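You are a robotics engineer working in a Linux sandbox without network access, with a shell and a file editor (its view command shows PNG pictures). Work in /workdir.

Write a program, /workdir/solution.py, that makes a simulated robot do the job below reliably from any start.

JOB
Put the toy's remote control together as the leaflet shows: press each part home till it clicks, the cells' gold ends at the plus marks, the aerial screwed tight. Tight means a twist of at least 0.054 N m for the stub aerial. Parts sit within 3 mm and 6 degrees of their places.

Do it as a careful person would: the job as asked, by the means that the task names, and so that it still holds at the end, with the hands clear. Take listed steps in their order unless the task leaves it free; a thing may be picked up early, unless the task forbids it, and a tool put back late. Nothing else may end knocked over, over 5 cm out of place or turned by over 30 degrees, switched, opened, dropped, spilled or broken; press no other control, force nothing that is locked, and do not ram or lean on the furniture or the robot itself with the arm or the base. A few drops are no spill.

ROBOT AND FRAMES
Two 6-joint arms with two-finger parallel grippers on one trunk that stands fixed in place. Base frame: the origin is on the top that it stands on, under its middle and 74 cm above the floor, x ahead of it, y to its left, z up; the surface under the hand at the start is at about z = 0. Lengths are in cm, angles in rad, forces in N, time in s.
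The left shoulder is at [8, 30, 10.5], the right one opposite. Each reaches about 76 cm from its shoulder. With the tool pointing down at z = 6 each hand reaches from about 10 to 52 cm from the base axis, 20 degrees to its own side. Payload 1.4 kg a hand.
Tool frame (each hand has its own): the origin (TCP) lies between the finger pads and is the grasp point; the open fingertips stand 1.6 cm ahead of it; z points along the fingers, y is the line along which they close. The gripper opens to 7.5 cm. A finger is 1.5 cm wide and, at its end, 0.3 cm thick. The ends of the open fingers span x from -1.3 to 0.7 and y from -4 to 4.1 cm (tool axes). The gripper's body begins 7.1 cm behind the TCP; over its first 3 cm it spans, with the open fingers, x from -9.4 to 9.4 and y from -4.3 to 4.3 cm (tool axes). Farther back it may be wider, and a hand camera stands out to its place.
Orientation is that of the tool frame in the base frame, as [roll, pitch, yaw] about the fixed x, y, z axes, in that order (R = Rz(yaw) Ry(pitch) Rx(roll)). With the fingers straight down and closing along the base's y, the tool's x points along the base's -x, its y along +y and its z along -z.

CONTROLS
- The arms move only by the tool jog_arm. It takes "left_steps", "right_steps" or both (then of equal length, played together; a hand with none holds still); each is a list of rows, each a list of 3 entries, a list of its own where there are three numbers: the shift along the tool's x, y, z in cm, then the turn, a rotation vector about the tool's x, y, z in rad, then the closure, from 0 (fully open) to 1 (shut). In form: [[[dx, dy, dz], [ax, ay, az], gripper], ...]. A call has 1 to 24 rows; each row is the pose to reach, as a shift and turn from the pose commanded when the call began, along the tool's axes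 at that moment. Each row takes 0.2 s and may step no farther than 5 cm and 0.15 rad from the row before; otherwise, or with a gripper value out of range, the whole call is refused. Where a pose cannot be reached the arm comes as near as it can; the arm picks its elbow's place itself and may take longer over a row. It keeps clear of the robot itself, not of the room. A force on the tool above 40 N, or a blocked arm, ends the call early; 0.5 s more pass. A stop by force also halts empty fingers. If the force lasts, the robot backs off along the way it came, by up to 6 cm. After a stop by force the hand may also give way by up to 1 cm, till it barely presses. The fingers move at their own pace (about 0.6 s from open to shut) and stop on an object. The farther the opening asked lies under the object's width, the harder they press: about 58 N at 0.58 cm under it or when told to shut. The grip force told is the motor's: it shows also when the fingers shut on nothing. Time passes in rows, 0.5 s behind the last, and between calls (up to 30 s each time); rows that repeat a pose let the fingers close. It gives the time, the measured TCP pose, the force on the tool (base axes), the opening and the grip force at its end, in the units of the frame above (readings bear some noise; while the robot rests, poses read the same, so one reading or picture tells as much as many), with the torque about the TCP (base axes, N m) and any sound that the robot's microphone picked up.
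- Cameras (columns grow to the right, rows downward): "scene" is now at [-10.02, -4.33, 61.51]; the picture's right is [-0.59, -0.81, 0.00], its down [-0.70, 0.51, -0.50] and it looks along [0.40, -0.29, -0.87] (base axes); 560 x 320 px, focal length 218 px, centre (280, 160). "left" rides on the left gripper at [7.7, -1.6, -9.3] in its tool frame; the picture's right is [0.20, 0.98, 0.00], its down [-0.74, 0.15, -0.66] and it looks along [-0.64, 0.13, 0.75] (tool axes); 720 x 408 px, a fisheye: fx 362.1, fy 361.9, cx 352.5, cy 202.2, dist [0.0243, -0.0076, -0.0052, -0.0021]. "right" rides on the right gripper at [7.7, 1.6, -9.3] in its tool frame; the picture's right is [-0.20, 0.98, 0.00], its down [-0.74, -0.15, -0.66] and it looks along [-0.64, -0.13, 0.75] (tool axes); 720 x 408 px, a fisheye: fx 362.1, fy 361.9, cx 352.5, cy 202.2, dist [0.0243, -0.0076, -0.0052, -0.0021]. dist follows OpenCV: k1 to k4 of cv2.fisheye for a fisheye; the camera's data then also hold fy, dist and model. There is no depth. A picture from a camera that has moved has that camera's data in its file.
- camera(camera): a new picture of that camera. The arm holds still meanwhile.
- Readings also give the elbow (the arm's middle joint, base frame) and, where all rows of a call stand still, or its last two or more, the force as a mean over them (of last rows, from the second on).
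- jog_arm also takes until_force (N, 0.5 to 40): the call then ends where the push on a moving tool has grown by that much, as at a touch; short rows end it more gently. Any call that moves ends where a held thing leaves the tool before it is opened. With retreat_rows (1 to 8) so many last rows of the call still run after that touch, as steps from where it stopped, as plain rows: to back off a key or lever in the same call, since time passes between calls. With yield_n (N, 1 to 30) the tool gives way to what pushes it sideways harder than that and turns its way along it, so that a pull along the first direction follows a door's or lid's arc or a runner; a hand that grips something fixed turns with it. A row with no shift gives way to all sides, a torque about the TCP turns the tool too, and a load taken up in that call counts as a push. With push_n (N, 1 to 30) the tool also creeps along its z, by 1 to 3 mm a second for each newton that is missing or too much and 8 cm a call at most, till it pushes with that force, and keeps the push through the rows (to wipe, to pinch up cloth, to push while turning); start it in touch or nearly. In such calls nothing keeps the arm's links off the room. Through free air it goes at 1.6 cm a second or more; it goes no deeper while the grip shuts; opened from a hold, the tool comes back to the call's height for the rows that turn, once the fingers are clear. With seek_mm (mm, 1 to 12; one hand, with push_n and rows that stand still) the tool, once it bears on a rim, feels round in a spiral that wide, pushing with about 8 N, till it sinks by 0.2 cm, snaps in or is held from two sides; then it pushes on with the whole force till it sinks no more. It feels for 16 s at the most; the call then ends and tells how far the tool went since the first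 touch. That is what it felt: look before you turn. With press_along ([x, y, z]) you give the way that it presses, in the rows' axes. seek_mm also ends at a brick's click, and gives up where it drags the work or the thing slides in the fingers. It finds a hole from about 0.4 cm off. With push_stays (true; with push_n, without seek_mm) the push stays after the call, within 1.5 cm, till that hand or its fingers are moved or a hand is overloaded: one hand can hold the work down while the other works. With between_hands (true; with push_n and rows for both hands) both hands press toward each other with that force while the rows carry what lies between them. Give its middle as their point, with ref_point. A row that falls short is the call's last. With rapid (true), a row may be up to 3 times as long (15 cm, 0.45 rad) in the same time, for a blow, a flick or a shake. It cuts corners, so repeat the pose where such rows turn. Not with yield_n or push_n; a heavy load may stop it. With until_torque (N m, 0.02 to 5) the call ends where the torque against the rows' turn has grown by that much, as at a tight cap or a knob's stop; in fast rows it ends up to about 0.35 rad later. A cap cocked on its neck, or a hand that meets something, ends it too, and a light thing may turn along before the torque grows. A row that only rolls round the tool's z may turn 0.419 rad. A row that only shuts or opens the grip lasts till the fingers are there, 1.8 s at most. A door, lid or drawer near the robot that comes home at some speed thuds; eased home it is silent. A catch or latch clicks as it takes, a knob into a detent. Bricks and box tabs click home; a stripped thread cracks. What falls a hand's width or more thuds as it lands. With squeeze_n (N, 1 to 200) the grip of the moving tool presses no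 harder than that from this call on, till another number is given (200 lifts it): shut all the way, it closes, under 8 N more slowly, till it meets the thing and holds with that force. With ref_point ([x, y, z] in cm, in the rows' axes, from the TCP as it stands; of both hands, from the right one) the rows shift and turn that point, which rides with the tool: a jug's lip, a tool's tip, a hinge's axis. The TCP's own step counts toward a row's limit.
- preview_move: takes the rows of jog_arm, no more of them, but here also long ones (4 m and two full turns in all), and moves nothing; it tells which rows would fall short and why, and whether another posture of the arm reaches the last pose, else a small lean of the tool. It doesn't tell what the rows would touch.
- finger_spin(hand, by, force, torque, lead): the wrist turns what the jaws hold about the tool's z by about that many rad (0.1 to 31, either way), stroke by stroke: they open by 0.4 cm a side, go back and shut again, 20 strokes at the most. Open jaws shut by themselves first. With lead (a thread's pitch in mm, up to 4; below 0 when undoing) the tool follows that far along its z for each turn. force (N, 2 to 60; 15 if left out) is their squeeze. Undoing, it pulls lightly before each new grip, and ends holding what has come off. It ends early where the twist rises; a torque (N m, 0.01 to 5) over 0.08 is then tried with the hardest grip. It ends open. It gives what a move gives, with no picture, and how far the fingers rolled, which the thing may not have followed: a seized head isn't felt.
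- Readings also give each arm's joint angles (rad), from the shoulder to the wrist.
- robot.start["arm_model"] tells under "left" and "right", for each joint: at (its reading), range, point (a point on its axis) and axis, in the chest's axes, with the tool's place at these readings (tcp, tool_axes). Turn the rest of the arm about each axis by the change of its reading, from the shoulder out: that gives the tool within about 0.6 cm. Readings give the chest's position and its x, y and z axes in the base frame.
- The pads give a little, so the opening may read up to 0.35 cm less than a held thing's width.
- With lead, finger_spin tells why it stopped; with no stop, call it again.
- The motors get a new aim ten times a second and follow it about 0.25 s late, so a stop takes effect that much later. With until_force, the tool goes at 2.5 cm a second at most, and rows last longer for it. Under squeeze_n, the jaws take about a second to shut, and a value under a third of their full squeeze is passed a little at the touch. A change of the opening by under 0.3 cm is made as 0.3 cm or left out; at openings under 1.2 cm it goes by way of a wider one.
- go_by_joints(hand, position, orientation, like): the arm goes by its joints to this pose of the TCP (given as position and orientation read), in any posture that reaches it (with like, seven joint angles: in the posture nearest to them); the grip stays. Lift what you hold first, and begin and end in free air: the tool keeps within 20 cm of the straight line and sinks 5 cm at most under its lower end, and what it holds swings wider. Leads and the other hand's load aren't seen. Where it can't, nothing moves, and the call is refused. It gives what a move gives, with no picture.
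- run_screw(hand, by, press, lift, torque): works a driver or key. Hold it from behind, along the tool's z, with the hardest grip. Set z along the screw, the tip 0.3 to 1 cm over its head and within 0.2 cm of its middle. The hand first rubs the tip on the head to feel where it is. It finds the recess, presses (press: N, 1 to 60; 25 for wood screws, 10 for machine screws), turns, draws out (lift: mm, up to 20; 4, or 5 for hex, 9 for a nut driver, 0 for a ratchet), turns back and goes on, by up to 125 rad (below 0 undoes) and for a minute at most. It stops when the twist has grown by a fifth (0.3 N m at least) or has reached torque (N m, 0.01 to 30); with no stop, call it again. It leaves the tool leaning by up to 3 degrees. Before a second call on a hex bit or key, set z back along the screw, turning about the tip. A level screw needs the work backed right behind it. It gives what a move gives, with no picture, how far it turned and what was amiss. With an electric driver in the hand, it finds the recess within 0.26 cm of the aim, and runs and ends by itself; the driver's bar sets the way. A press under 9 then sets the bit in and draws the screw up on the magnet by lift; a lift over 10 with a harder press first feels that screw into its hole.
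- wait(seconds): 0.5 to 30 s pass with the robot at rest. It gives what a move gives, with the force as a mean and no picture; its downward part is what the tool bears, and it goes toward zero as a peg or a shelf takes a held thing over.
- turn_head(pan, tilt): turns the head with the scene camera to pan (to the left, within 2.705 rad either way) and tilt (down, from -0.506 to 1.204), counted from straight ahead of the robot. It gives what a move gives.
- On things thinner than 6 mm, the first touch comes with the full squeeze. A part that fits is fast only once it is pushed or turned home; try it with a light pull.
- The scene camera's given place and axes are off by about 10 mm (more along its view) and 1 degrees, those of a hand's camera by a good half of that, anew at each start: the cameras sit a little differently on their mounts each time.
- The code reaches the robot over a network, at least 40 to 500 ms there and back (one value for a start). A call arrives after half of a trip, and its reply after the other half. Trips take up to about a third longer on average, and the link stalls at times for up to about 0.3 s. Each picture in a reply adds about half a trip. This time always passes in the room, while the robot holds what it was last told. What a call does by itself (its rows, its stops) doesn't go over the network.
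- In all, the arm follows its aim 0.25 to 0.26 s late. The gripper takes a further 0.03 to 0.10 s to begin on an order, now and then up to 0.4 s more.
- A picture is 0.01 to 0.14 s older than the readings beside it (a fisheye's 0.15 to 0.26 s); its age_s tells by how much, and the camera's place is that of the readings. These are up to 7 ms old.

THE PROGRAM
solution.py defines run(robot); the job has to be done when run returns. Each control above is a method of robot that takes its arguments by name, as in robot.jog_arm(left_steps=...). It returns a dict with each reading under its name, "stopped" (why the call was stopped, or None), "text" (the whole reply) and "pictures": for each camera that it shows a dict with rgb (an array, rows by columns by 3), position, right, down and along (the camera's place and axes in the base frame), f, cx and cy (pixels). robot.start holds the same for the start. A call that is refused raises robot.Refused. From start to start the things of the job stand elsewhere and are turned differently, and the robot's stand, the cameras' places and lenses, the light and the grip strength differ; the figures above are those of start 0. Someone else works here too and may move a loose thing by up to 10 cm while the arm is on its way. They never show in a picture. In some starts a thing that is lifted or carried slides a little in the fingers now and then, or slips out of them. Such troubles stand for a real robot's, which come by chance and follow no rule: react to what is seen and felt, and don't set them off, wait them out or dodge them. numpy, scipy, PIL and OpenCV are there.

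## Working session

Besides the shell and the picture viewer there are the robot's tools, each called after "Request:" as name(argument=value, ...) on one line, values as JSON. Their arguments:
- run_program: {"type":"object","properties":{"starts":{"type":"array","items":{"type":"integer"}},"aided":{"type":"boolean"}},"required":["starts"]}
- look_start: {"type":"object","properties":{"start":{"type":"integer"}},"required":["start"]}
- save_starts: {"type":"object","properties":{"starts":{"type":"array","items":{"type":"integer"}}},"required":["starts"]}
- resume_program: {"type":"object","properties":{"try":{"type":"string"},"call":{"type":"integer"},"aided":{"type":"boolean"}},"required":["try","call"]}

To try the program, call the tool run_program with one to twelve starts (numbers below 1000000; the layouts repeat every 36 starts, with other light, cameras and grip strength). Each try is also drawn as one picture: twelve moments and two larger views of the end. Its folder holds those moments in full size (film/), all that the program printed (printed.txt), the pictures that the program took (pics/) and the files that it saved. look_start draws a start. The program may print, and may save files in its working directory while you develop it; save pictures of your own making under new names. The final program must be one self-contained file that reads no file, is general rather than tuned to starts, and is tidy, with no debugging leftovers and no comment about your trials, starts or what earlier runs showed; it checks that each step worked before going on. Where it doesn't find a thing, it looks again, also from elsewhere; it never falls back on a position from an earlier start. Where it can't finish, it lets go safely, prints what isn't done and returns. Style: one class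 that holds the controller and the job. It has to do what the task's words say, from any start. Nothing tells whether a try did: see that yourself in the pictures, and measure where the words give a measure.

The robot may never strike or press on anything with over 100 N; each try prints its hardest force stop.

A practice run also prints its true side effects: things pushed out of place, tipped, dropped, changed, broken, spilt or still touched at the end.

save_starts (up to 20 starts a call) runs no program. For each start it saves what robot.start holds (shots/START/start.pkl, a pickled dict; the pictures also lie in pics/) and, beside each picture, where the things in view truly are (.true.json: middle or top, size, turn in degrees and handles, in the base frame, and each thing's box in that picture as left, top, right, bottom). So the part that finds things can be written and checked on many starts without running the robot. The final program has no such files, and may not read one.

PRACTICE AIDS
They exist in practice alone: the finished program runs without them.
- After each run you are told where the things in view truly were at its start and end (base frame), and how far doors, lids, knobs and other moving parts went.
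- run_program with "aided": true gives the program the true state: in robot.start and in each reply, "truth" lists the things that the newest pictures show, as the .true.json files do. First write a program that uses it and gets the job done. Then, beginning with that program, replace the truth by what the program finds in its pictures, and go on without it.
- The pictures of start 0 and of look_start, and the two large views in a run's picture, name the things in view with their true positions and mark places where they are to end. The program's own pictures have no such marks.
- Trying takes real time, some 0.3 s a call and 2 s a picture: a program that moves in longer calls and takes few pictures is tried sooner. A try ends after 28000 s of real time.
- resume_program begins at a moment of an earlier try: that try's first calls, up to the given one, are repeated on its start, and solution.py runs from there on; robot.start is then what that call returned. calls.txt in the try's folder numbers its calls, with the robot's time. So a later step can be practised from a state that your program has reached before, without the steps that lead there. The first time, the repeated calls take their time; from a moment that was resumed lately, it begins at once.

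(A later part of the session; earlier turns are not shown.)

```bash
cd /workdir && cat src/j_job.py
```

```text
    # ------------------------------------------------------------ the job

    def station_costs(self, poses):
        """How awkward the work would be with the case at each of the poses.

        A part may be set in with the hand either way round, but for the cell next to the aerial and the face cover,
        past which each hand's camera sees the case from one side only.
        """
        holds = [flat(x, BOARD_ROW) @ grasp(0, 2.0, yaw) for x in (0, 4.1, -4.1) for yaw in (0, PI)]
        holds += [pose((x, CELL_ROW, 1.2), CELL_TILT * EX) @ grasp(0, 0, yaw)
                  for x, yaw in ((-2.8, 0), (-2.8, PI), (2.8, PI - 0.1), (2.8, PI + 0.1))]
        holds += [flat(STUD, BOARD_ROW) @ grasp(0, 3.4, yaw) for yaw in np.arange(-1.8, 1.9, 0.45)]
        tools = (poses[:, None] @ np.array(holds)).reshape(-1, 4, 4)
        costs = np.array([self.awkwardness(arm, tools, 2.5, self.remote()).reshape(len(poses), -1)
                          for arm in self.arms.values()])
        cover = np.minimum(np.minimum(costs[0, :, 0], costs[1, :, 1]), 0 if self.face.fast else 4)
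        parts, cell = np.minimum(costs[..., 2:8:2], costs[..., 3:8:2]), costs[..., 8:10].max(2)
        turning = (costs[..., 10:] < 1.3).sum(2).max(0)
        if self.thread is not None:
            parts, turning = parts[..., 2:], 6
        return (np.minimum(parts.min(0), 6).sum(1) + 0.3 * np.minimum(parts.max(0), 3).sum(1)
                + cover + np.minimum(cell.min(0), 3) + 0.6 * np.maximum(6 - turning, 0) ** 1.5)

    def settle_case(self, patience):
        """Moves the case to where both hands can work on it, unless it lies level and about as well where it is."""
        self.find(self.case)
        spots = []
        for poses in self.free_spots(self.case):
            if len(spots) < 9 and all(np.linalg.norm(poses[0][:2, 3] - other[0][:2, 3]) > 3.5 for other in spots):
                spots.append(poses)
        poses = np.vstack([self.case.pose[None]] + spots)
        costs = self.station_costs(poses) + 6 * (poses[:, 2, 2] < np.cos(LEVEL))
        self.trace("station", (costs[0], costs.min(), poses[costs.argmin()][:2, 3], yaw_of(poses[costs.argmin()])))
        if costs[0] > costs.min() + patience:
            better = costs < costs.min() + patience / 2
            plan = self.fetch(self.case, poses[better], self.remote(), extra=2 * costs[better])
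            self.set_down(plan.arm, poses[better][plan.goal])
            self.find(self.case)
        self.station = self.case.pose

    def seats(self, place):
        """The poses in which a part may sit on a place; a cell's gold end belongs at the plus mark."""
        if place.name != "cell":
            yaws = np.arange(0, 2 * PI - 0.01, KINDS[place.name].period or PI / 6)
            return [place.pose @ flat(0, 0, 0, yaw) for yaw in yaws]
        plus = self.plus[int(place.pose[0, 3] < 0)]
        if abs(plus) < 0.3:
            raise RuntimeError("the plus mark can't be made out")
        return [place.pose @ flat(0, 0, 0, PI * (plus < 0))]

    def demands(self, place):
        """The goals for a part that is to go on a place, what lies in the fingers' way, and how tool poses suit."""
        sweeps = {hand: self.sweep(arm) for hand, arm in self.arms.items() if place.name == "aerial"}

        def suits(arm, tools):
            yaws = np.arctan2(*-(inverse(self.case.pose) @ tools)[:, 1::-1, 0].T)
            if sweeps:
                first, last = sweeps[arm.hand]
                return abs(yaws - first) + 3 * (2.4 - first + last)
            blind = (place.name == "face cover") & ((inverse(self.case.pose) @ tools @ arm.mount)[:, 1, 3] > BOARD_ROW)
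            return np.where(place.free | (abs(np.sin(yaws)) < 0.3), 6.0 * blind, np.inf)

        tilt = pose(place.pose[:3, 3], place.tilt * EX) @ pose(-place.pose[:3, 3])
        return Rec(tilt=tilt, goals=self.case.pose @ tilt @ self.seats(place), suits=suits,
                   skip=[t for t in self.remote() if t.name != "aerial"])

    def tip_over(self, part, demands):
        """Tips a part that does not stand over an edge, till it falls upright or at least onto its side."""
        standing, fallen = new_thing(upright(part.name)), part.kind.fallen
        onward = self.place_costs(standing, demands.goals, demands.skip, demands.suits).min(0)
        onward += [hold.cost for hold in GRASPS[standing.name]]
        spots = []
        for poses in self.free_spots(part, part.pose[:2, 3])[:1] + self.free_spots(part):
            if len(spots) < 5 and all(np.linalg.norm(poses[0][:2, 3] - other[0][:2, 3]) > 5 for other in spots):
                spots.append(poses)
        poses, ways = np.vstack(spots), len(part.kind.tipped)
        further = (self.place_costs(standing, poses, [part]) + onward).min((1, 2))
        goals = (poses[:, None] @ part.kind.tipped).reshape(-1, 4, 4)
        plan = self.fetch(part, goals, extra=np.repeat(np.minimum(further, 5), ways))
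        self.set_down(plan.arm, goals[plan.goal])
        reshape(part, fallen)
        part.pose = poses[plan.goal // ways]
        self.find(part)
        if part.name != fallen:
            raise RuntimeError(f"the {standing.name} has fallen another way")

    def bring(self, part, place):
        """Takes a part to its place and puts it on its pins."""
        self.find(part)
        self.allow_for(part)
        demands = self.demands(place)
        while part.name != place.name:
            self.tip_over(part, demands)
        plan = self.fetch(part, demands.goals, demands.skip, demands.suits)
        arm, seat = plan.arm, self.seats(place)[plan.goal]
        part.in_tool = part.anchor = part.in_tool @ inverse(demands.tilt @ seat) @ seat
        self.approach(arm, place, seat)
        (self.lay_on if place.entered is None else self.insert)(arm, place, seat)
        if part.name == "aerial":
            arm.held = part.holder = None
            part.seated = seat
            return
        if part.name == "cell":
            self.clear_rim(arm)
        if arm.held is not None:
            self.let_go(arm, 0.45 if part.name == "cell" else 0.7)
        part.fast = self.clicked
        part.seated = seat if part.fast or place.spot is None else shifted(seat, 0.4 * EZ)
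        if part.name == "cell":
            self.unwedge(arm, place)
        self.rise(arm, 3.2 if part.name == "cell" else 4.5)
        self.sight(self.snap(arm), self.case)

    def sits(self, part, seat):
        """Tells whether a picture shows the part in its seat."""
        shot = self.snap(self.busy)
        self.sight(shot, self.case)
        T = inverse(shot.camera) @ self.case.pose @ seat
        prior = belief(T, (0.1, 0.1, 0.05, 0.02, 0.02, 0.02))
        found = self.rate(shot, part, T, prior, (10, 6, 4, 2.5, 1.5), self.remote_in(shot))
        self.trace("seat", (part.name, round(found.quality, 2), round(found.score, 2), offset(T, found.pose)))
        return found.merit > 0.9 and np.linalg.norm(offset(T, found.pose)[:2]) < 0.25

    def fasten(self, part, place):
        """Makes a part that lies on its place sit home; if it won't, it is taken for loose again."""
        seat = max(self.seats(place), key=lambda seat: np.sum(seat[:3, :3] * part.seated[:3, :3]))
        if place.spot is not None and not self.clicked:
            if place.entered is None and part.pushes % 3:
                self.square_up()
            self.push_home(place)
        part.fast = self.clicked or place.spot is None and self.sits(part, seat)
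        if part.fast:
            part.seated = seat
            return
        part.pushes += 1
        if part.pushes % (3 if place.entered is None else 2) == 0:
            self.tumble(part)
        raise RuntimeError(f"the {part.name} does not sit home")

    def tighten(self, part, place):
        """Screws down the aerial, which sits on its stud."""
        if self.thread is None:
            self.thread = Rec(left=THREAD - 0.6, twists=[])
            part.seated, part.fast = shifted(place.pose, -0.2 * EZ), True
            self.put(self.case, self.case.pose)
        arm = self.busy
        if arm.closure < 1:
            arm = max(self.arms.values(), key=lambda a: np.subtract(*self.sweep(a)))
            over = [within_reach(arm, shifted(self.on_stud(self.sweep(arm)[0]), height * EZ)) for height in (8.5, 4)]
            self.set_opening(arm, 3.2)
            self.travel(arm, over[0])
            self.sight(self.snap(arm), self.case)
            self.move(arm, over[1])
            self.regrip(arm)
        self.run_down(arm)
        part.seated[2, 3] = 2.63
        twist = self.screw_tight(arm)
        self.set_opening(arm, 2.0)
        self.rise(arm, 2)
        self.set_opening(arm, 3.2)
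        self.rise(arm, 7)
        if twist < 1.2 * TIGHT:
            raise RuntimeError("the aerial is not tight")

    def fit_part(self, place):
        part = next((t for t in self.things if t.place is place), None)
        if part is None:
            spare = [t for t in self.things if t.place is None and upright(t.name) == place.name]
            part = min(spare, key=lambda t: np.inf if t.pose is None else self.beyond(self.case, t.pose[:2, 3]))
            part.place, self.clicked = place, False
        loose, failures = part.seated is None, len(self.shunned)
        if loose and failures:
            self.tumble(part)
        displaced = loose and failures < 4 and np.linalg.norm(offset(self.station, self.case.pose)[:2]) > 3
        in_way = loose and part.handled and (part.pose is None or self.beyond(self.case, part.pose[:2, 3]) < 2)
        if not in_way and (displaced or failures in (4, 8)):
            self.settle_case(1.5 if displaced else 0.5)
        if loose:
            self.bring(part, place)
        if part.name == "aerial":
            self.tighten(part, place)
        elif not part.fast:
            self.fasten(part, place)

    def press_again(self, places, count):
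        """Presses at one place after the other, using up the list, till that many parts are latched."""
        while places and self.latched < count:
            self.clicked = False
            self.push_home(places.pop())
        if self.latched < count:
            print("A part has come loose and does not click home again.")
            self.latched = count

    def secure(self, fitted):
        """Sees to it that each part with a latch has clicked once more than it has popped loose.

        The sound does not tell which part it was, so those that no cover hides are tried, covers first.
        """
        places = [place for place in fitted if place.spot is not None]
        covers = [place for place in places if place.name.endswith("cover")]
        bare = [place for place in places
                if place.pose[2, 3] > 3 or all(cover.pose[1, 3] * place.pose[1, 3] < 0 for cover in covers)]
        self.attempt(self.press_again, 2 * (bare + covers), len(places))

    def free_hands(self):
        """Puts down what a hand still holds, and lifts the hands."""
        for arm in self.arms.values():
            part = arm.held
            if part is not None and self.empty(arm):
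                self.let_go(arm, 2.5)
                self.put(part, flat(*part.pose[:2, 3], part.kind.stand, yaw_of(part.pose)))
                part.trust = 0.0
            elif part is not None and self.sticks(arm):
                self.leave_stuck(arm)
            elif part is not None:
                self.rise(arm, 3)
                self.put_aside(arm)
            elif 0.2 < self.opening(arm) and arm.closure == 1:
                self.set_opening(arm, self.opening(arm) + 0.7)
            if self.tool(arm)[2, 3] < 12:
                self.rise(arm, 13 - self.tool(arm)[2, 3])

    def put_aside(self, arm):
        part = arm.held
        for poses in self.free_spots(part, self.tool(arm)[:2, 3])[::3]:
            costs = self.awkwardness(arm, poses @ inverse(part.in_tool), self.opening(arm) + 1.2, [part])
            if costs.min() < 2:
                return self.set_down(arm, poses[costs.argmin()])
        raise RuntimeError(f"there is no room for the {part.name}")

    def attempt(self, step, *arguments):
        """Does a step; where it goes wrong, frees the hands, looks for the case again and begins anew."""
        self.shunned = []
        for failures in range(12):
            try:
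                if failures:
                    self.free_hands()
                    if self.tuned():
                        self.find(self.case)
                return step(*arguments)
            except TROUBLES as trouble:
                self.trace("TROUBLE", trouble)
                self.shunned.append((self.busy.hand, self.tool(self.busy)))
                last = trouble
        raise last

    def stand_back(self):
        """Ends with empty, lifted hands. A part that can't be put aside is lowered and let go where it is."""
        for in_place in (False, False, True):
            try:
                for arm in self.arms.values():
                    if in_place and arm.held is not None:
                        self.touch(arm, rows=24)
                        self.let_go(arm)
                return self.free_hands()
            except TROUBLES as trouble:
                last = trouble
        print(f"The hands are not clear because {last}.")

    def work(self):
        done = 0
        try:
            for arm in self.arms.values():
                self.attempt(self.calibrate_camera, arm)
            self.attempt(self.survey)
            self.attempt(self.take_stock)
            self.attempt(self.settle_case, 1.5)
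            for place in PLACES:
                self.attempt(self.fit_part, place)
                done += 1
                self.secure(PLACES[:done])
        except TROUBLES as trouble:
            print(f"Stopped because {trouble}. Not done: " + ", ".join(place.name for place in PLACES[done:]))
        self.stand_back()


def run(robot):
    Assembler(robot).work()
```

```bash
cd /workdir && cat src/f_look.py; cat final.sh mk.sh; cat dev/none.py; cat dev/ed.py
```

```text
    # ------------------------------------------------------------ looking with the hands

    def calibrate_camera(self, arm):
        """Finds where the camera sits on its hand from the outline of the open fingers."""
        picture = self.call("camera", camera=arm.hand)["pictures"][arm.hand]
        arm.white = table_colour(picture)
        given = inverse(camera_of(picture)) @ tool_of(self.reading, arm.hand)
        shot = develop(picture, arm.white, None)
        shot.hidden[335:] = True
        fingers = finger_solids(self.opening(arm))
        _, guess = search(shot, fingers, [DARK], given, lattice(np.eye(3), (1.2, 1.2, 1.6), (6, 6, 4)), count=600)
        result = fit([(shot, fingers, [])], guess, belief(given, [0.5, 0.5, 0.6] + [0.012] * 3), (10, 7, 5, 3, 2, 1.5))
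        arm.mount = inverse(result.pose)
        if result.quality < 0.55 and len(self.shunned) < 4:
            raise RuntimeError(f"the {arm.hand} fingers can't be made out")

    def snap(self, arm):
        """A new picture, with the hand's own fingers masked."""
        picture = self.call("camera", camera=arm.hand)["pictures"][arm.hand]
        shot = develop(picture, arm.white, self.tool(arm) @ arm.mount)
        shot.arm, shot.joints = arm, self.joints(arm) - arm.bias
        shot.fingers = finger_solids(self.opening(arm)), inverse(arm.mount)
        shot.hidden = paint(shot, *shot.fingers)
        shot.hidden[392:] = True
        shot.hidden[345:, :290] = shot.hidden[345:, 420:] = True
        return shot

    def solids(self, thing):
        """A thing's solids; the case's include what sits fast in it."""
        if thing is not self.case:
            return thing.kind.solids
        return sum([moved(t.seated, t.kind.solids) for t in self.things if t.fast], thing.kind.solids)

    def masked(self, shot, thing):
        """The shot without what may hide a thing: its neighbours, parts loose in the case and the part held."""
        view = inverse(shot.camera)
        hidden = shot.hidden.copy()
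        for t in self.things:
            if t is thing or t.pose is None or t.fast or t is self.rest or t is self.case:
                continue
            vague = t.seated is not None or t.tumbled and thing is self.case
            if t is shot.arm.held:
                hidden |= paint(shot, t.kind.solids, inverse(shot.arm.mount) @ t.in_tool, 1)
            elif t.holder is None and t.kind is not thing.kind and (t.trust > SURE or vague):
                hidden |= paint(shot, t.kind.solids, view @ t.pose, 9 if vague else 1)
        return Rec(**dict(vars(shot), hidden=hidden))

    def beyond(self, thing, spot):
        """How far a spot lies outside a thing, as seen from above."""
        if thing.pose is None or thing.holder is not None:
            return np.inf
        return box_gaps([column(thing.pose, thing.kind.low, thing.kind.high)], np.array([(*spot[:2], 0)]))[0]

    def support(self, thing, spot):
        """The height at which a thing lies at a spot. It is not firm when astray, nor is a cell at the rest's edge."""
        gap = np.inf if thing.name in LARGE else self.beyond(self.rest, spot)
        perched = thing.name == "cell" and -0.8 < gap < 2.9
        raised = 0.45 if perched else (gap < 0) * (1.5 if thing.name == "board" else REST_TOP)
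        if thing.astray and self.beyond(self.case, spot) < 1.5:
            raised = 2.65 if self.face.fast and self.beyond(self.face, spot) < 0.3 else 1.5
        return Rec(height=thing.kind.stand + raised, raised=raised > 0, firm=not (perched or thing.astray))

    def lying_belief(self, shot, thing, T):
        """A thing that lies firm lies flat, as far as the arm's own pose is known. A long one astray may lean."""
        world = shot.camera @ T
        support = self.support(thing, world[:2, 3])
        level = flat(*world[:2, 3], world[2, 3] if thing.astray else support.height, yaw_of(world))
        if may_lean(thing):
            level = level @ pose(turn=np.arctan2(world[2, 1], world[2, 2]) * EX)
        J = np.kron(np.eye(2), level[:3, :3].T) @ sensitivity(shot.arm, shot.joints + shot.arm.bias, world[:3, 3])
        own = [3, 3, 0.15, 0.01, 0.01, 0.5] if support.firm else [3, 3, 0.15, 0.01, 0.15, 0.5]
        if thing.astray:
            own[2:5] = 0.8, 0.2, 0.2
        spread = J @ shot.arm.spread @ J.T + np.diag(np.square(own))
        return Rec(pose=inverse(shot.camera) @ level, information=np.linalg.inv(spread), rise=np.sqrt(spread[2, 2]))

    def remote_in(self, shot):
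        return [(self.solids(self.case), inverse(shot.camera) @ self.case.pose)]

    def rate(self, shot, thing, T, prior, spans=(6, 4, 2.5, 1.5), others=()):
        """Fits a thing's edges, beginning at T in the camera's frame, and rates the fit by edges and colours."""
        solids = self.solids(thing)
        result = fit([(shot, solids, others)], T, prior, spans)
        probes = probes_of(solids, result.pose, 2000, others)
        result.score = likeness(shot, probes, thing.kind.colours, result.pose[None], 0.05)[0]
        result.merit = result.score + result.quality if result.count > 15 else 0.0
        result.trust = result.merit * result.count / (result.count + 15)
        return result

    def examine(self, shot, thing, guess, reach, turn):
        """The best fit of a thing that lies within reach and turn of a guessed pose."""
        solids, colours, period = self.solids(thing), thing.kind.colours, thing.kind.period
        view = inverse(shot.camera)
        T = view @ guess
        others = self.remote_in(shot) if thing.astray else []
        results = [self.rate(shot, thing, T, self.lying_belief(shot, thing, T), others=others)] if turn < 1 else []
        if results and results[0].quality > 0.72 and results[0].score > 0.5:
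            return results[0]
        axes = np.c_[view[:3, :2], unit(T[:3, 3]) / abs(view[:3, 2] @ unit(T[:3, 3]))]
        rise = self.lying_belief(shot, thing, T).rise
        size = (thing.kind.high - thing.kind.low)[:2].max()
        step = 0.09 if size > 10 else 0.26
        count = int(min(turn, period / 2) / step)
        turns = np.arange(-count, count + 1) * step
        _, T = search(shot, solids, colours, T, lattice(axes, (reach, reach, 0), (6, 6, 0)), turns)
        if thing.astray:
            results.append(self.rate(shot, thing, T, self.lying_belief(shot, thing, T), others=others))
        shifts = lattice(axes, (reach / 5, reach / 5, 1.5 * rise), (4, 4, 2 if rise > 0.3 else 0))
        for flip in (0, PI) if count * step > 2 and size > 4 else (0,):
            for roll in (0, 0.45, -0.45, 0.9, -0.9) if may_lean(thing) and thing.tumbled else (0,):
                _, fine = search(shot, solids, colours, T @ flat(0, 0, 0, flip) @ pose(turn=roll * EX), shifts,
                                 np.array([0, -1, 1]) * step / 3 if period else (0,), 500)
                results.append(self.rate(shot, thing, fine, self.lying_belief(shot, thing, fine), others=others))
        return max(results, key=lambda result: result.merit)

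    def rivals(self, shot, thing, T):
        """The other small things that are taken to lie where this one would, at that pose in the camera's frame."""
        middle, twins = carry(shot.camera @ T, thing.kind.middle), max(1.4, np.linalg.norm(T[:3, 3]) / 12)
        others = [t for t in self.things[len(LARGE):] if t is not thing and t.pose is not None and t.holder is None]
        gaps = [np.linalg.norm((carry(t.pose, t.kind.middle) - middle)[:2]) for t in others]
        return [t for t, gap in zip(others, gaps) if thing.name not in LARGE and (
            gap < twins if upright(t.name) == upright(thing.name) else gap < 1.4 and t.seated is None)]

    def plausible(self, shot, thing, T):
        """Tells whether a thing can lie at that pose in the camera's frame, and is not just a bit of the remote."""
        middle = carry(shot.camera @ T, thing.kind.middle)
        if not self.may_lie(middle[None])[0]:
            return False
        if not thing.astray:
            return not (thing.tumbled and thing.handled and self.beyond(self.case, middle) < -0.3)
        points = carry(T, probes_of(thing.kind.solids, T, 300).points)
        rows, columns, _ = look_up(shot, project(shot.lens, points))
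        own = sum(shot.odds[colour, rows, columns] for colour in thing.kind.colours)
        alike = [NAVY, PALE, DARK, STEEL] if thing.kind.colours == [DARK] else thing.kind.colours
        behind = np.isin(cast(self.remote_in(shot), unit(points))[1], alike)
        borne = any(self.beyond(t, middle) < thing.kind.high[0] + 0.5 for t in self.things if t is not thing)
        return borne and 0.3 < middle[2] < 8 and (thing.name in LARGE or own @ behind < 0.65 * own.sum())

    def candidates(self, shot, thing, reach, turn, anywhere):
        """The good fits of a thing near where it was last seen, else anywhere in the picture.

        A faint fit will do for a small part that shows just where it was last seen well.
        """
        def good(result):
            clear = result.quality > 0.45 and result.score > 0.25 and result.merit > 0.9
            faint = known and result.quality > 0.5 and result.score > 0.15
            expected = faint and np.linalg.norm(offset(thing.pose, shot.camera @ result.pose)[:2]) < 1
            if not (clear or expected or result.quality > 0.62 and result.count > 200):
                return False
            return self.plausible(shot, thing, result.pose) and not any(
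                upright(t.name) == upright(thing.name) or t.trust > result.trust
                for t in self.rivals(shot, thing, result.pose))

        view, results = self.masked(shot, thing), []
        known = thing.pose is not None and thing.trust > SURE and thing.name not in LARGE
        if thing.tumbled and thing.pose is not None:
            height = max(self.support(thing, thing.pose[:2, 3]).height, thing.astray * thing.pose[2, 3])
            guess = flat(*thing.pose[:2, 3], height, yaw_of(thing.pose))
            results = [self.examine(view, thing, guess, *scope) for scope in ((1.0, 0.2), (reach, PI))]
        elif thing.pose is not None:
            results = [self.examine(view, thing, thing.pose, reach, turn if thing.trust else PI)]
        results = [result for result in results if good(result)]
        if anywhere and not any(result.merit > 1.2 for result in results):
            reach = 0.6 + (thing.kind.high - thing.kind.low).max() / 4
            others = [self.examine(view, thing, guess, reach, PI) for guess in self.patches(view, thing)[:4]]
            least = max([result.merit + 0.15 for result in results], default=1.05)
            results += [result for result in others if good(result) and result.merit > least and result.quality > 0.5]
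        return results

    def locate(self, shot, thing, reach=1.5, turn=0.2, anywhere=False):
        """Finds a thing in a picture and notes its pose; for one that has tumbled, each way of lying is tried."""
        known = thing.name, thing.astray
        names = [name for name in KINDS if upright(name) == upright(thing.name)]
        if thing.astray or thing.tumbled and thing.handled:
            self.locate(shot, self.case)
        forms = [(name, astray) for name in names for astray in (False, True) if thing.handled or not astray]
        found = []
        for name, astray in forms if thing.tumbled else [known]:
            reshape(thing, name, astray)
            for result in self.candidates(shot, thing, reach, turn, anywhere):
                inside = thing.tumbled and self.beyond(self.case, (shot.camera @ result.pose)[:2, 3]) < 0
                doubt = 0.2 * (astray != inside) + 0.05 * (name != known[0])
                found.append((result.merit - doubt, (name, astray), result))
        _, form, best = max(found, key=lambda entry: entry[0], default=(0, known, None))
        reshape(thing, *form)
        if best is not None:
            if self.end_for_end(shot, thing, best.pose):
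                reshape(thing, OTHER_END_UP.get(thing.name, thing.name), thing.astray)
                turned = best.pose @ flat(0, 0, 0, PI)
                best = self.rate(self.masked(shot, thing), thing, turned, self.lying_belief(shot, thing, turned))
            self.note(shot, thing, best)
        return best

    def blocked(self, shot, boxes):
        """The pixels that show the robot or one of the boxes."""
        view = inverse(shot.camera)
        mask = paint(shot, [box_solid(*box) for box in boxes + self.stand], view, 0)
        for arm in self.arms.values():
            centres, radii = self.balls(arm, self.joints(arm))
            own = arm is getattr(shot, "arm", None)
            for centre, radius in list(zip(carry(view, centres), radii))[:(arm.links < 2).sum() if own else None]:
                if centre[2] > radius:
                    distance = centre[2] if shot.lens.dist is None else np.linalg.norm(centre)
                    size = radius * shot.lens.focal[0] / distance
                    mask |= np.linalg.norm(pixel_grid(shot.lens) - project(shot.lens, centre), axis=2) < 0.85 * size
        return mask

    def patches(self, shot, thing):
        """Poses at the patches of a thing's colours and about its size, the likeliest first.

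        The outlines of the robot and the leaflet are known only roughly, so patches are taken with and without them.
        The leaflet's drawings look like parts, so the table at its foot counts only after a step has gone wrong twice.
        """
        extent, foot = thing.kind.high - thing.kind.low, self.room[0][0]
        blocked = self.blocked(shot, leaflet_boxes(foot, 0.0)[1:] if len(self.shunned) > 1 else leaflet_boxes(foot))
        core = distance_transform_edt(blocked) > 22
        hidden = shot.hidden
        if thing is not self.case and not thing.astray and self.case.pose is not None:
            hidden = hidden | paint(shot, *self.remote_in(shot)[0], 3)
        found = []
        for mask, doubt in ((hidden | blocked, 0), (hidden, 0.4)):
            for pixels in blobs(Rec(odds=shot.odds, hidden=mask), thing.kind.colours, 40):
                middle = thing.kind.low[2] + 0.45 * extent[2]
                spot = on_plane(shot.lens, shot.camera, pixels.mean(0), middle + thing.kind.stand)
                spot = on_plane(shot.lens, shot.camera, pixels.mean(0), middle + self.support(thing, spot).height)
                distance = np.linalg.norm(spot - shot.camera[:3, 3])
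                share = len(pixels) * (distance / shot.lens.focal[0]) ** 2 / (extent[0] * extent[1])
                away = 0 if thing.pose is None else np.linalg.norm(spot[:2] - thing.pose[:2, 3])
                free = self.may_lie(spot[None])[0] and core[tuple(pixels.T[::-1])].mean() < 0.5
                fresh = all(np.linalg.norm(guess[:2, 3] - spot[:2]) > 0.7 for _, guess in found)
                if 0.25 < share < 3.5 and distance < 55 and away < 22 and free and fresh:
                    guess = flat(*spot[:2], self.support(thing, spot).height)
                    found.append((abs(np.log(share)) + away / 8 + doubt, guess))
        return [guess for _, guess in sorted(found, key=lambda entry: entry[0])]

    def has_moved(self, thing, seen, variances):
        turn = wrap(yaw_of(seen) - yaw_of(thing.pose), thing.kind.period) if thing.name in LARGE else 0
        shift = np.linalg.norm(seen[:2, 3] - thing.pose[:2, 3])
        return shift > 0.8 + 2 * np.sqrt(variances[:2].sum()) or abs(turn) > 0.03 + 3 * np.sqrt(variances[5])

    def note(self, shot, thing, result):
        """Takes a sighting into the things' poses and into the arm's calibration."""
        arm = shot.arm
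        seen = shot.camera @ result.pose
        J = sensitivity(arm, shot.joints + arm.bias, seen[:3, 3])
        if thing.group is None or self.has_moved(thing, seen, np.diag(J @ arm.spread @ J.T)):
            self.groups += 1
            thing.group, thing.trust = self.groups, 0.0
        for rival in self.rivals(shot, thing, result.pose):
            rival.pose = rival.group = None
        support = self.support(thing, seen[:2, 3])
        level = support.firm and not thing.tumbled and (arm.caution or seen[2, 2] > np.cos(LEVEL))
        if result.quality > 0.55 and level and arm.held is None:
            noise = 4 * np.linalg.inv(result.information + 1e-3 * np.eye(6)) + np.diag([0.1] * 3 + [0.006] * 3) ** 2
            self.sightings = self.sightings[:48] + self.sightings[48:][-40:] + [Rec(
                hand=arm.hand, joints=shot.joints, in_tool=arm.mount @ result.pose, height=support.height,
                group=thing.group, information=np.linalg.inv(noise))]
            solve_errors(self.arms, self.sightings)
            shot.camera = forward(arm, shot.joints + arm.bias) @ arm.mount
        self.put(thing, shot.camera @ result.pose)
        thing.trust = max(thing.trust, result.trust)
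        if thing is self.case:
            self.read_marks(shot, result.pose)

    def read_marks(self, shot, T):
        """Adds up, for each cell's bay, how much redder its end towards the aerial is than the other."""
        spots = np.array([[(x + way, CELL_ROW, 0.27) for way in (1, -1)] for x in (2.81, -2.81)])
        patches = spots[:, :, None] + lattice(np.eye(3), (0.2, 0.2, 0), (1, 1, 0))
        rows, columns, shown = look_up(shot, project(shot.lens, carry(T, patches)))
        self.plus += (shot.odds[RED, rows, columns] * shown).mean(2) @ (1, -1)

    def end_for_end(self, shot, thing, T):
        """Tells whether a part's bores or the face cover's arrows and hole show at the other end than in that pose."""
        name = upright(thing.name)
        if name in BORES and (thing.handled or thing.tumbled or thing.name != name):
            T, (patch, darkness) = T @ thing.kind.frame, BORES[name]
            facing = -unit(T[:3, 3]) @ T[:3, 2]
            end = lattice(np.eye(3), patch, (5, 12, 0)) + (facing > 0) * KINDS[name].high * EZ
            rows, columns, shown = look_up(shot, project(shot.lens, carry(T, end)))
            bore = np.percentile(shot.light[rows, columns], 75) - shot.light[rows, columns].min() > darkness
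            return shown.all() and abs(facing) > 0.4 and np.linalg.norm(T[:3, 3]) < 28 and bore == (facing > 0)
        marks = np.array([(6.83, 0, 1.44), (5.28, 0, 1.44), (2.92, 0, 1.44), (-4.1, 1.18, 1.44), (-4.1, -1.18, 1.44)])
        rows, columns, shown = look_up(shot, project(shot.lens, carry(T, np.array([marks, marks * (-1, -1, 1)]))))
        here, there = ((1 - shot.odds[ORANGE, rows, columns]) * shown).sum(1)
        return thing is self.face and there > here + 0.5

    def put(self, thing, T):
        thing.pose = T
        if thing is self.case:
            for part in self.things:
                if part.seated is not None:
                    part.pose = T @ part.seated

    def viewpoints(self, arm, point, distance, headings, leans):
        """Tool poses from which the camera has the point just beyond the fingertips."""
        sight = arm.mount[:3, :3] @ unit((0, -0.22, 1))
        bearing = np.arctan2(*(point - arm.points[0])[1::-1])
        poses = []
        for heading, lean in zip(headings, leans):
            turn = rotation(bearing * EZ) @ rotation((lean[0], -lean[1], 0)) @ rotation(heading * EZ) @ DOWN
            poses.append(pose(point - turn @ (sight * distance + arm.mount[:3, 3]), turn))
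        return np.array(poses)

    def vantage(self, arm, point, distance=20, heading=0.0, lean=(0.0, 0.1)):
        """The clear pose for a look at the point that is nearest to the one asked, or None."""
        options = np.array([(h, side, ahead) for h in np.arange(-1.8, 1.9, 0.45) for side in (0, -0.3, 0.3, -0.6, 0.6)
                            for ahead in (-0.7, -0.5, -0.3, -0.1, 0.1, 0.3, 0.5, 0.75)])
        poses = self.viewpoints(arm, point, distance, options[:, 0], options[:, 1:])
        joints = backward(arm, poses)
        room, near, fenced = self.clearance(arm, joints, partner=self.other(arm).held is not None)
        costs = 0.4 * abs(options[:, 0] - heading) + abs(options[:, 1:] - lean).sum(1) + 0.3 * np.maximum(3 - room, 0)
        costs[(leeway(arm, joints) < 0.05) | (room < 1.5) | (near < 1.5) | (fenced < 2.5)] = np.inf
        return poses[costs.argmin()] if np.isfinite(costs.min()) else None

    def measure_held(self, shot, loose=False):
        """Fits the pose of the part in the fingers, which is near its anchor unless it has slid."""
        arm = shot.arm
        part, view = arm.held, inverse(arm.mount)
        axes = view[:3, :3]
        T = view @ part.in_tool
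        if not loose:
            pitch = 0.03 if part.kind.high[0] > 2 else 0.008
            prior = belief(view @ part.anchor, [0.15, 0.06, 0.02, 0.008, pitch, 0.012], axes)
            return self.rate(shot, part, T, prior, (4, 2.5, 1.5), self.remote_in(shot))
        if part.kind.high[0] > 2:
            shifts, sigmas = lattice(axes, (1.0, 0.1, 0.9), (8, 1, 6)), [0.5, 0.08, 0.5, 0.02, 0.2, 0.02]
        else:
            shifts, sigmas = lattice(axes, (0, 0.1, 0.8), (0, 1, 8)), [0.15, 0.08, 0.25, 0.02, 0.06, 0.02]
        _, guess = search(shot, part.kind.solids, part.kind.colours, T, shifts)
        return self.rate(shot, part, guess, belief(T, sigmas, axes), (8, 6, 4, 2.5, 1.5))
#!/bin/sh
# builds the clean solution.py from src
cd /workdir
cat src/[a-y]_*.py | grep -v '^ *self\.trace(' | python -c "
import sys,re
s=sys.stdin.read()
s=s.replace('except RuntimeError as trouble:\n                self.free_hands()','except RuntimeError:\n                self.free_hands()')
s=re.sub(r'\n{4,}','\n\n\n',s)
assert 'trace' not in s
open('solution.py','w').write(s)"
python -c "import ast;ast.parse(open('solution.py').read())"
awk 'length>120' solution.py | wc -l; wc -l solution.py
#!/bin/sh
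cd /workdir; cat src/[a-y]_*.py dev/devcls.py "$1" > solution.py; shift
[ -n "$1" ] && python -c "import base64,zlib,sys;print('\nSTATE =',[base64.b64encode(zlib.compress(open(f,'rb').read())) for f in sys.argv[1:]])" "$@" >> solution.py
python -c "import ast;ast.parse(open('solution.py').read())"

def sub(f,a,b):
    import glob
    f=glob.glob(f'/workdir/src/{f}_*.py')[0] if len(f)==1 else '/workdir/'+f
    s=open(f).read(); assert s.count(a)==1,(f,s.count(a),a); open(f,'w').write(s.replace(a,b))
```

```bash
cd /workdir && grep -n "def new_thing" -A14 src/*.py; cat dev/devcls.py; grep -n "def tumble" -A22 src/*.py; grep -n "def fetch" -A45 src/*.py
```

```text
src/b_parts.py:121:def new_thing(name):
src/b_parts.py-122-    """A thing with its pose in the base frame, in_tool while a hand holds it and seated once it is put in the case.
src/b_parts.py-123-
src/b_parts.py-124-    It is fast when it is known to sit home. One that has tumbled may lie in any way; if it has been handled, even
src/b_parts.py-125-    astray, on top of something else. Sightings of one group show it at one and the same spot, and trust rates the best
src/b_parts.py-126-    of these.
src/b_parts.py-127-    """
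src/b_parts.py-128-    return Rec(name=name, kind=KINDS[name], pose=None, trust=0.0, group=None, holder=None, in_tool=None, anchor=None,
src/b_parts.py-129-               place=None, seated=None, fast=False, handled=False, tumbled=False, astray=False, pushes=0)
src/b_parts.py-130-
src/b_parts.py-131-
src/b_parts.py-132-def may_lean(thing):
src/b_parts.py-133-    return thing.astray and thing.kind.high[0] > 5
src/b_parts.py-134-
src/b_parts.py-135-


import pickle, time, traceback, os
np.set_printoptions(suppress=True, linewidth=200, precision=2)
TN = {'remote control case': 'case', 'parts rest': 'rest', 'circuit board': 'board', 'lever switch': 'lying switch', 'horn button': 'button', 'radio module': 'module',
      'face cover': 'face cover', 'lever knob': 'knob', 'stub aerial': 'aerial', 'battery cell': 'cell', 'battery cover': 'battery cover'}
LOG = open('log.txt', 'w')
def log(*a):
    print(*a, file=LOG); LOG.flush()
def fmt(T): return np.r_[T[:3, 3], np.degrees(Rotation.from_matrix(T[:3, :3]).as_euler('xyz'))].round(2).tolist()
def tw(o): return f'{o[:3].round(2).tolist()} {np.degrees(o[3:]).round(1).tolist()}'
def freeze(d):
    idx = lambda x, L: None if x is None else [t is x for t in L].index(True)
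    ts = [Rec(**dict(vars(t), kind=None, place=idx(t.place, PLACES))) for t in d.things]
    arms = {h: Rec(**dict(vars(a), held=idx(a.held, d.things))) for h, a in d.arms.items()}
    st = {k: v for k, v in vars(d).items() if k not in ('robot', 'things', 'case', 'rest', 'face', 'arms', 'picture', 'reading', 'shots', 'dropped')}
    st.update(things=ts, arms=arms, busy=d.busy.hand, reading={k: v for k, v in d.reading.items() if k not in ('pictures', 'arm_model')})
    return st
def thaw(d, st):
    vars(d).update(st)
    for t in d.things: t.kind = KINDS[t.name]; t.place = None if t.place is None else PLACES[t.place]
    for a in d.arms.values(): a.held = None if a.held is None else d.things[a.held]
    d.case, d.rest, d.face = d.things[:3]; d.busy = d.arms[vars(d).get('busy', 'right')]; vars(d).setdefault('shunned', []); vars(d).setdefault('thread', None); vars(d).setdefault('station', d.case.pose)
    for t in d.things:
        for k, v in dict(handled=t.place is not None, tumbled=False, astray=False, pushes=0).items(): vars(t).setdefault(k, v)
    for a in d.arms.values(): vars(a).setdefault('span', d.opening(a) if a.held else 0); vars(a).setdefault('trail', [])
    for a in d.arms.values():
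        if 'shift' not in vars(a):
            a.shift = np.zeros(3); e = np.diag(np.r_[OFFSETS, .15, .15, .2]); e[6:, :6] = -jacobian(a, a.home, a.tool[:3, 3])[:3] * OFFSETS; a.prior = e @ e.T; a.spread = np.diag(np.r_[np.zeros(6), [.01] * 3]) + np.pad(a.spread, (0, 3)); d.old = True
    if 'fences' not in vars(d):
        d.fences = [(flat(*arm.points[0, :2]), (-3.3, -10, 0), (3.3, 10, 6.4)) for arm in d.arms.values()] + [(T, np.add(low, 0.8), np.subtract(high, 0.8)) for T, low, high in d.stand[:2]]
    return d
class Enough(Exception): pass
class Dev(Assembler):
    resumed = False; limit = 1900; calls = 0; dropped = None; truth = []; pressing = False; pressed = -9; step = 0; skipping = 0; stop_after = 99
    def call(self, control, **a):
        if self.calls > self.limit: raise Enough()
        try: r = super().call(control, **a)
        finally: self.calls += 1
        if control == 'camera':
            self.picture = r['pictures'][a['camera']]; self.truth = r.get('truth', [])
            if self.dropped is not None and self.dropped.pose is not None:
                c = [t for t in self.truth if TN.get(t['name'], '#').endswith(upright(self.dropped.name)) and np.linalg.norm(self.dropped.pose[:2, 3] - t['centre'][:2]) < 12]
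                if c: log('   LANDED', [(t['centre'], t['foot_top_z'], t['yaw'], t['tilt']) for t in c]); self.dropped = None
        else:
            extra = [l for l in r['text'].split('\n') if not l.startswith(('t:', 'stops so far', 'left_', 'right_', 'chest', 'head', 'left joints', 'right joints'))]
            if extra or r['stopped']: log('   !!', f'c{self.calls}', r['stopped'], extra)
        return r
    def grip(self, arm, force):
        super().grip(arm, force); r = self.reading; self.gripped = r['t']; log('   grip', f'c{self.calls}', self.opening(arm), r[arm.hand + '_gripper_force'], r[arm.hand + '_ft_force']); return r
    def snap(self, arm):
        shot = super().snap(arm); shot.n = self.calls
        pickle.dump(dict(picture=dict(self.picture, rgb=None), hand=arm.hand,  state=freeze(self)), open(f'snap{self.calls:03d}.pkl', 'wb'))
        return shot
    def terr(self, thing):
        c = [t for t in self.truth if TN.get(t['name'], '#').endswith(upright(thing.name))]
        if not c: return ''
        mid = carry(thing.pose, (thing.kind.high + thing.kind.low) / 2)
        t = min(c, key=lambda t: np.linalg.norm(mid[:2] - t['centre'][:2])); e = mid[:2] - t['centre'][:2]
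        return f'e{np.linalg.norm(e):.1f}' + (' WRONG' if np.linalg.norm(e) > 3 and thing.name not in LARGE or np.linalg.norm(e) > 5 else '')
    def locate(self, shot, thing, *a, **k):
        t0 = time.process_time(); r = super().locate(shot, thing, *a, **k)
        if r is not None or thing.pose is not None:
            log(f' loc {shot.n} {shot.arm.hand[0]} {thing.name}', None if r is None else f'q{r.quality:.2f} s{r.score:.2f} n{r.count} {fmt(thing.pose)} {self.terr(thing)}', f'{time.process_time() - t0:.1f}s')
        if r is not None: pickle.dump((thing.name, [t.name for t in self.things if t.fast] if thing is self.case else None, r.pose), open(f'fit{shot.n:03d}.pkl', 'ab'))
        return r
    def measure_held(self, shot, *a, **k):
        r = super().measure_held(shot, *a, **k); p = shot.arm.held
        log(f' held {shot.n} {p.name} {a} q{r.quality:.2f} s{r.score:.2f} n{r.count} d', tw(np.kron(np.eye(2), p.in_tool[:3, :3]) @ offset(p.in_tool, shot.arm.mount @ r.pose)), 'open', self.opening(shot.arm))
        pickle.dump((p.name, None, r.pose), open(f'fit{shot.n:03d}.pkl', 'ab'))
        return r
    def sticks(self, arm):
        r = super().sticks(arm); log('   sticks', r, self.truth_rel(arm.held.name)); return r
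    def sits(self, part, seat):
        r = super().sits(part, seat); log('   sits', r, self.truth_rel(part.name)); return r
    def truth_rel(self, name):
        c = [t for t in self.truth if t['name'] == 'remote control case']
        if not c: return None
        C = inverse(flat(*c[0]['centre'][:2], 0, np.radians(c[0]['yaw'])))
        out = [(carry(C, t['centre']).round(2).tolist(), t['foot_top_z'], round(float(wrap(t['yaw'] - c[0]['yaw'], 360))), t['tilt']) for t in self.truth if TN.get(t['name'], '').endswith(upright(name))]
        return [o for o in out if np.linalg.norm(o[0][:2]) < 8]
    def get(self, name, k=0): return [t for t in self.things if t.name == name][k]
    def trace(self, what, value):
        log('  ', what, f'c{self.calls}', tw(value) if isinstance(value, np.ndarray) and value.shape == (6,) else str(value).replace('np.float64', '').replace('array', ''))
        if what == 'TROUBLE' and 'slipped' in str(value):
            arm = [a for a in self.arms.values() if a.held][0]; self.dropped = arm.held; log('   SLIP', arm.held.name, fmt(self.tool(arm) @ arm.held.in_tool), 'since grip', round(self.reading['t'] - self.gripped, 1))
        if what == 'TROUBLE' and len(self.shunned) >= 7: raise Enough()
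        if what == 'TROUBLE':
            log('      at', ' < '.join(f'{f.name}:{f.lineno}' for f in traceback.extract_tb(value.__traceback__)[::-1] if f.name not in ('attempt',)))
    def tune(self, arm):
        super().tune(arm); log('   bias', f'c{self.calls}', np.degrees(arm.bias).round(1), arm.shift.round(1), np.degrees(np.sqrt(np.diag(arm.spread)[:6])).round(2))
    def state(self, arm, tag):
        r = self.reading; h = arm.hand
        rel = inverse(self.case.pose) @ self.tool(arm) @ arm.held.in_tool if arm.held else inverse(self.case.pose) @ self.tool(arm) @ pose((0, 0, TIP))
        log('  ', tag, f'c{self.calls}', *np.round(fmt(rel), 2), 'F', *r[h + '_ft_force'], 'o', r[h + '_opening'])
    def compare(self, arm, seat, *a):
        m = super().compare(arm, seat, *a)
        if self.pressed == self.calls - 1: self.state(arm, 'TAP'); log('      truth', self.truth_rel(arm.held.name))
        return m
    def shove(self, *a):
        super().shove(*a); self.call('camera', camera=self.busy.hand); log('   shoved', f'c{self.calls}', self.busy.hand, self.truth_rel('battery cover'))
    def regrip(self, arm):
        super().regrip(arm); log('   regrip', self.truth_rel('aerial'), fmt(self.case.pose))
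    def checkpoint(self):
        pickle.dump(freeze(self), open(f'state{self.calls}.pkl', 'wb'))
    def touch(self, arm, *a, **k):
        r = super().touch(arm, *a, **k); self.pressed = self.calls; self.state(arm, f'touch'); return r
    def press(self, arm, *a, **k):
        self.pressing = True
        try: return super().press(arm, *a, **k)
        finally: self.pressing = False; self.pressed = self.calls
    def jog(self, arm, *a, **k):
        r = super().jog(arm, *a, **k)
        if self.pressing: self.state(arm, 'press')
        return r
    def attempt(self, step, *a):
        if step.__name__ == 'press_again':
            if self.step > self.stop_after or self.resumed: return
            if self.latched != a[1]: log('   AGAIN', self.latched, a[1], f'c{self.calls}')
            return super().attempt(step, *a)
        if self.skipping: self.skipping -= 1; return
        self.resumed = False
        if self.step > self.stop_after: return
        self.checkpoint(); c, t0 = self.calls, time.process_time(); name = a[0].name if a and hasattr(a[0], 'name') else step.__name__
        log('STEP', self.step, name, 'CHECKPOINT', self.calls)
        super().attempt(step, *a); self.step += 1
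        log('DONE', name, f'calls {self.calls - c} cpu {time.process_time() - t0:.0f} t {self.reading["t"]:.0f}', self.truth_rel(name) if a and hasattr(a[0], 'name') else '')
        if self.step > 10: log('   ALSO', self.truth_rel('face cover'), self.truth_rel('knob'), [(t['foot_top_z'], t['tilt']) for t in self.truth if t['name'] == 'remote control case'])
STATE = None
def make(robot):
    if STATE is None: return Dev(robot)
    import base64, zlib
    key = lambda s: sum(np.abs(np.subtract(s['reading'][h + '_position'], robot.start[h + '_position'])).sum() for h in HANDS) if 'left_position' in robot.start else abs(s['reading']['t'] - robot.start.get('t', 0))
    d = thaw(Dev.__new__(Dev), min([pickle.loads(zlib.decompress(base64.b64decode(s))) for s in STATE], key=key)); d.robot = robot; d.skipping = d.step; d.resumed = True; vars(d).setdefault('latched', sum(t.fast and t.place.spot is not None for t in d.things))
    return d
def run(robot, stop_after=99):
    d = make(robot); d.stop_after = stop_after
    try: d.work()
    except Enough: log('ENOUGH'); print('ENOUGH')
    except Exception: log(traceback.format_exc()); print('CRASH')
    log('END', d.calls)
src/i_find.py:93:    def tumble(self, thing):
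src/i_find.py-94-        """Allows that a part lies in another way than it did."""
src/i_find.py-95-        if thing.place is not None:
src/i_find.py-96-            thing.seated, thing.tumbled, thing.trust = None, True, 0.0
src/i_find.py-97-
src/i_find.py-98-    def inspect(self, thing):
src/i_find.py-99-        """Looks at a thing from close by, if need be from several sides; unless it shows there, its pose is forgotten.
src/i_find.py-100-
src/i_find.py-101-        Where no camera gets near, a good earlier sighting will do for the first try.
src/i_find.py-102-        """
src/i_find.py-103-        near, far = self.nearest_arms(thing.pose[:2, 3])
src/i_find.py-104-        sightings, believed = 0, thing.trust > SURE and not self.shunned
src/i_find.py-105-        for arm, view in ((near, {}), (near, dict(distance=28, heading=1.0)), (far, dict(distance=26)),
src/i_find.py-106-                          (near, dict(distance=28, heading=-1.0)), (near, dict(distance=22, heading=0.5))):
src/i_find.py-107-            if not self.aim(arm, carry(thing.pose, (0, 0, 0.5)), **view):
src/i_find.py-108-                continue
src/i_find.py-109-            believed = False
src/i_find.py-110-            if self.locate(self.snap(arm), thing, 3.0, 0.3, anywhere=True):
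src/i_find.py-111-                sightings += 1
src/i_find.py-112-                if thing.trust > SURE or sightings == 3:
src/i_find.py-113-                    thing.tumbled = False
src/i_find.py-114-                    return True
src/i_find.py-115-            elif not sightings:
src/g_plan.py:128:    def fetch(self, thing, goals, skip=(), suits=None, extra=0.0):
src/g_plan.py-129-        """Takes a thing so that it can be brought to one of the goals, by way of the table if need be."""
src/g_plan.py-130-        name, places = thing.name, self.place_costs(thing, goals, skip, suits) + np.reshape(extra, (-1, 1, 1))
src/g_plan.py-131-        if not np.isfinite(places.min()):
src/g_plan.py-132-            raise RuntimeError(f"no hand reaches the place for the {name}")
src/g_plan.py-133-        for patience in (2.5, 5, 50, 50):
src/g_plan.py-134-            plan = self.choose(thing, places, patience)
src/g_plan.py-135-            self.pick(thing, plan)
src/g_plan.py-136-            if plan.spot is None:
src/g_plan.py-137-                return plan
src/g_plan.py-138-            self.set_down(plan.arm, plan.spot)
src/g_plan.py-139-            self.find(thing)
src/g_plan.py-140-            if thing.name != name:
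src/g_plan.py-141-                break
src/g_plan.py-142-        raise RuntimeError(f"the {name} can't be taken to its place")
```

```bash
cd /workdir && ls runs | tail -5; ls runs/098* | head; d=$(ls -d runs/098*/*313* | head -1); echo $d; grep -n "battery\|drop\|miss\|TROUBLE" $d/printed.txt | tail -40 | cut -c1-200
```

```text
098_start319
098_start320
098_start321
098_start322
098_start323
runs/098_start312:
calls.txt
film
film.png
fit012.pkl
fit014.pkl
fit016.pkl
fit019.pkl
fit021.pkl
fit024.pkl
runs/098_start315/fit313.pklgrep: runs/098_start315/fit313.pkl/printed.txt: Not a directory
```

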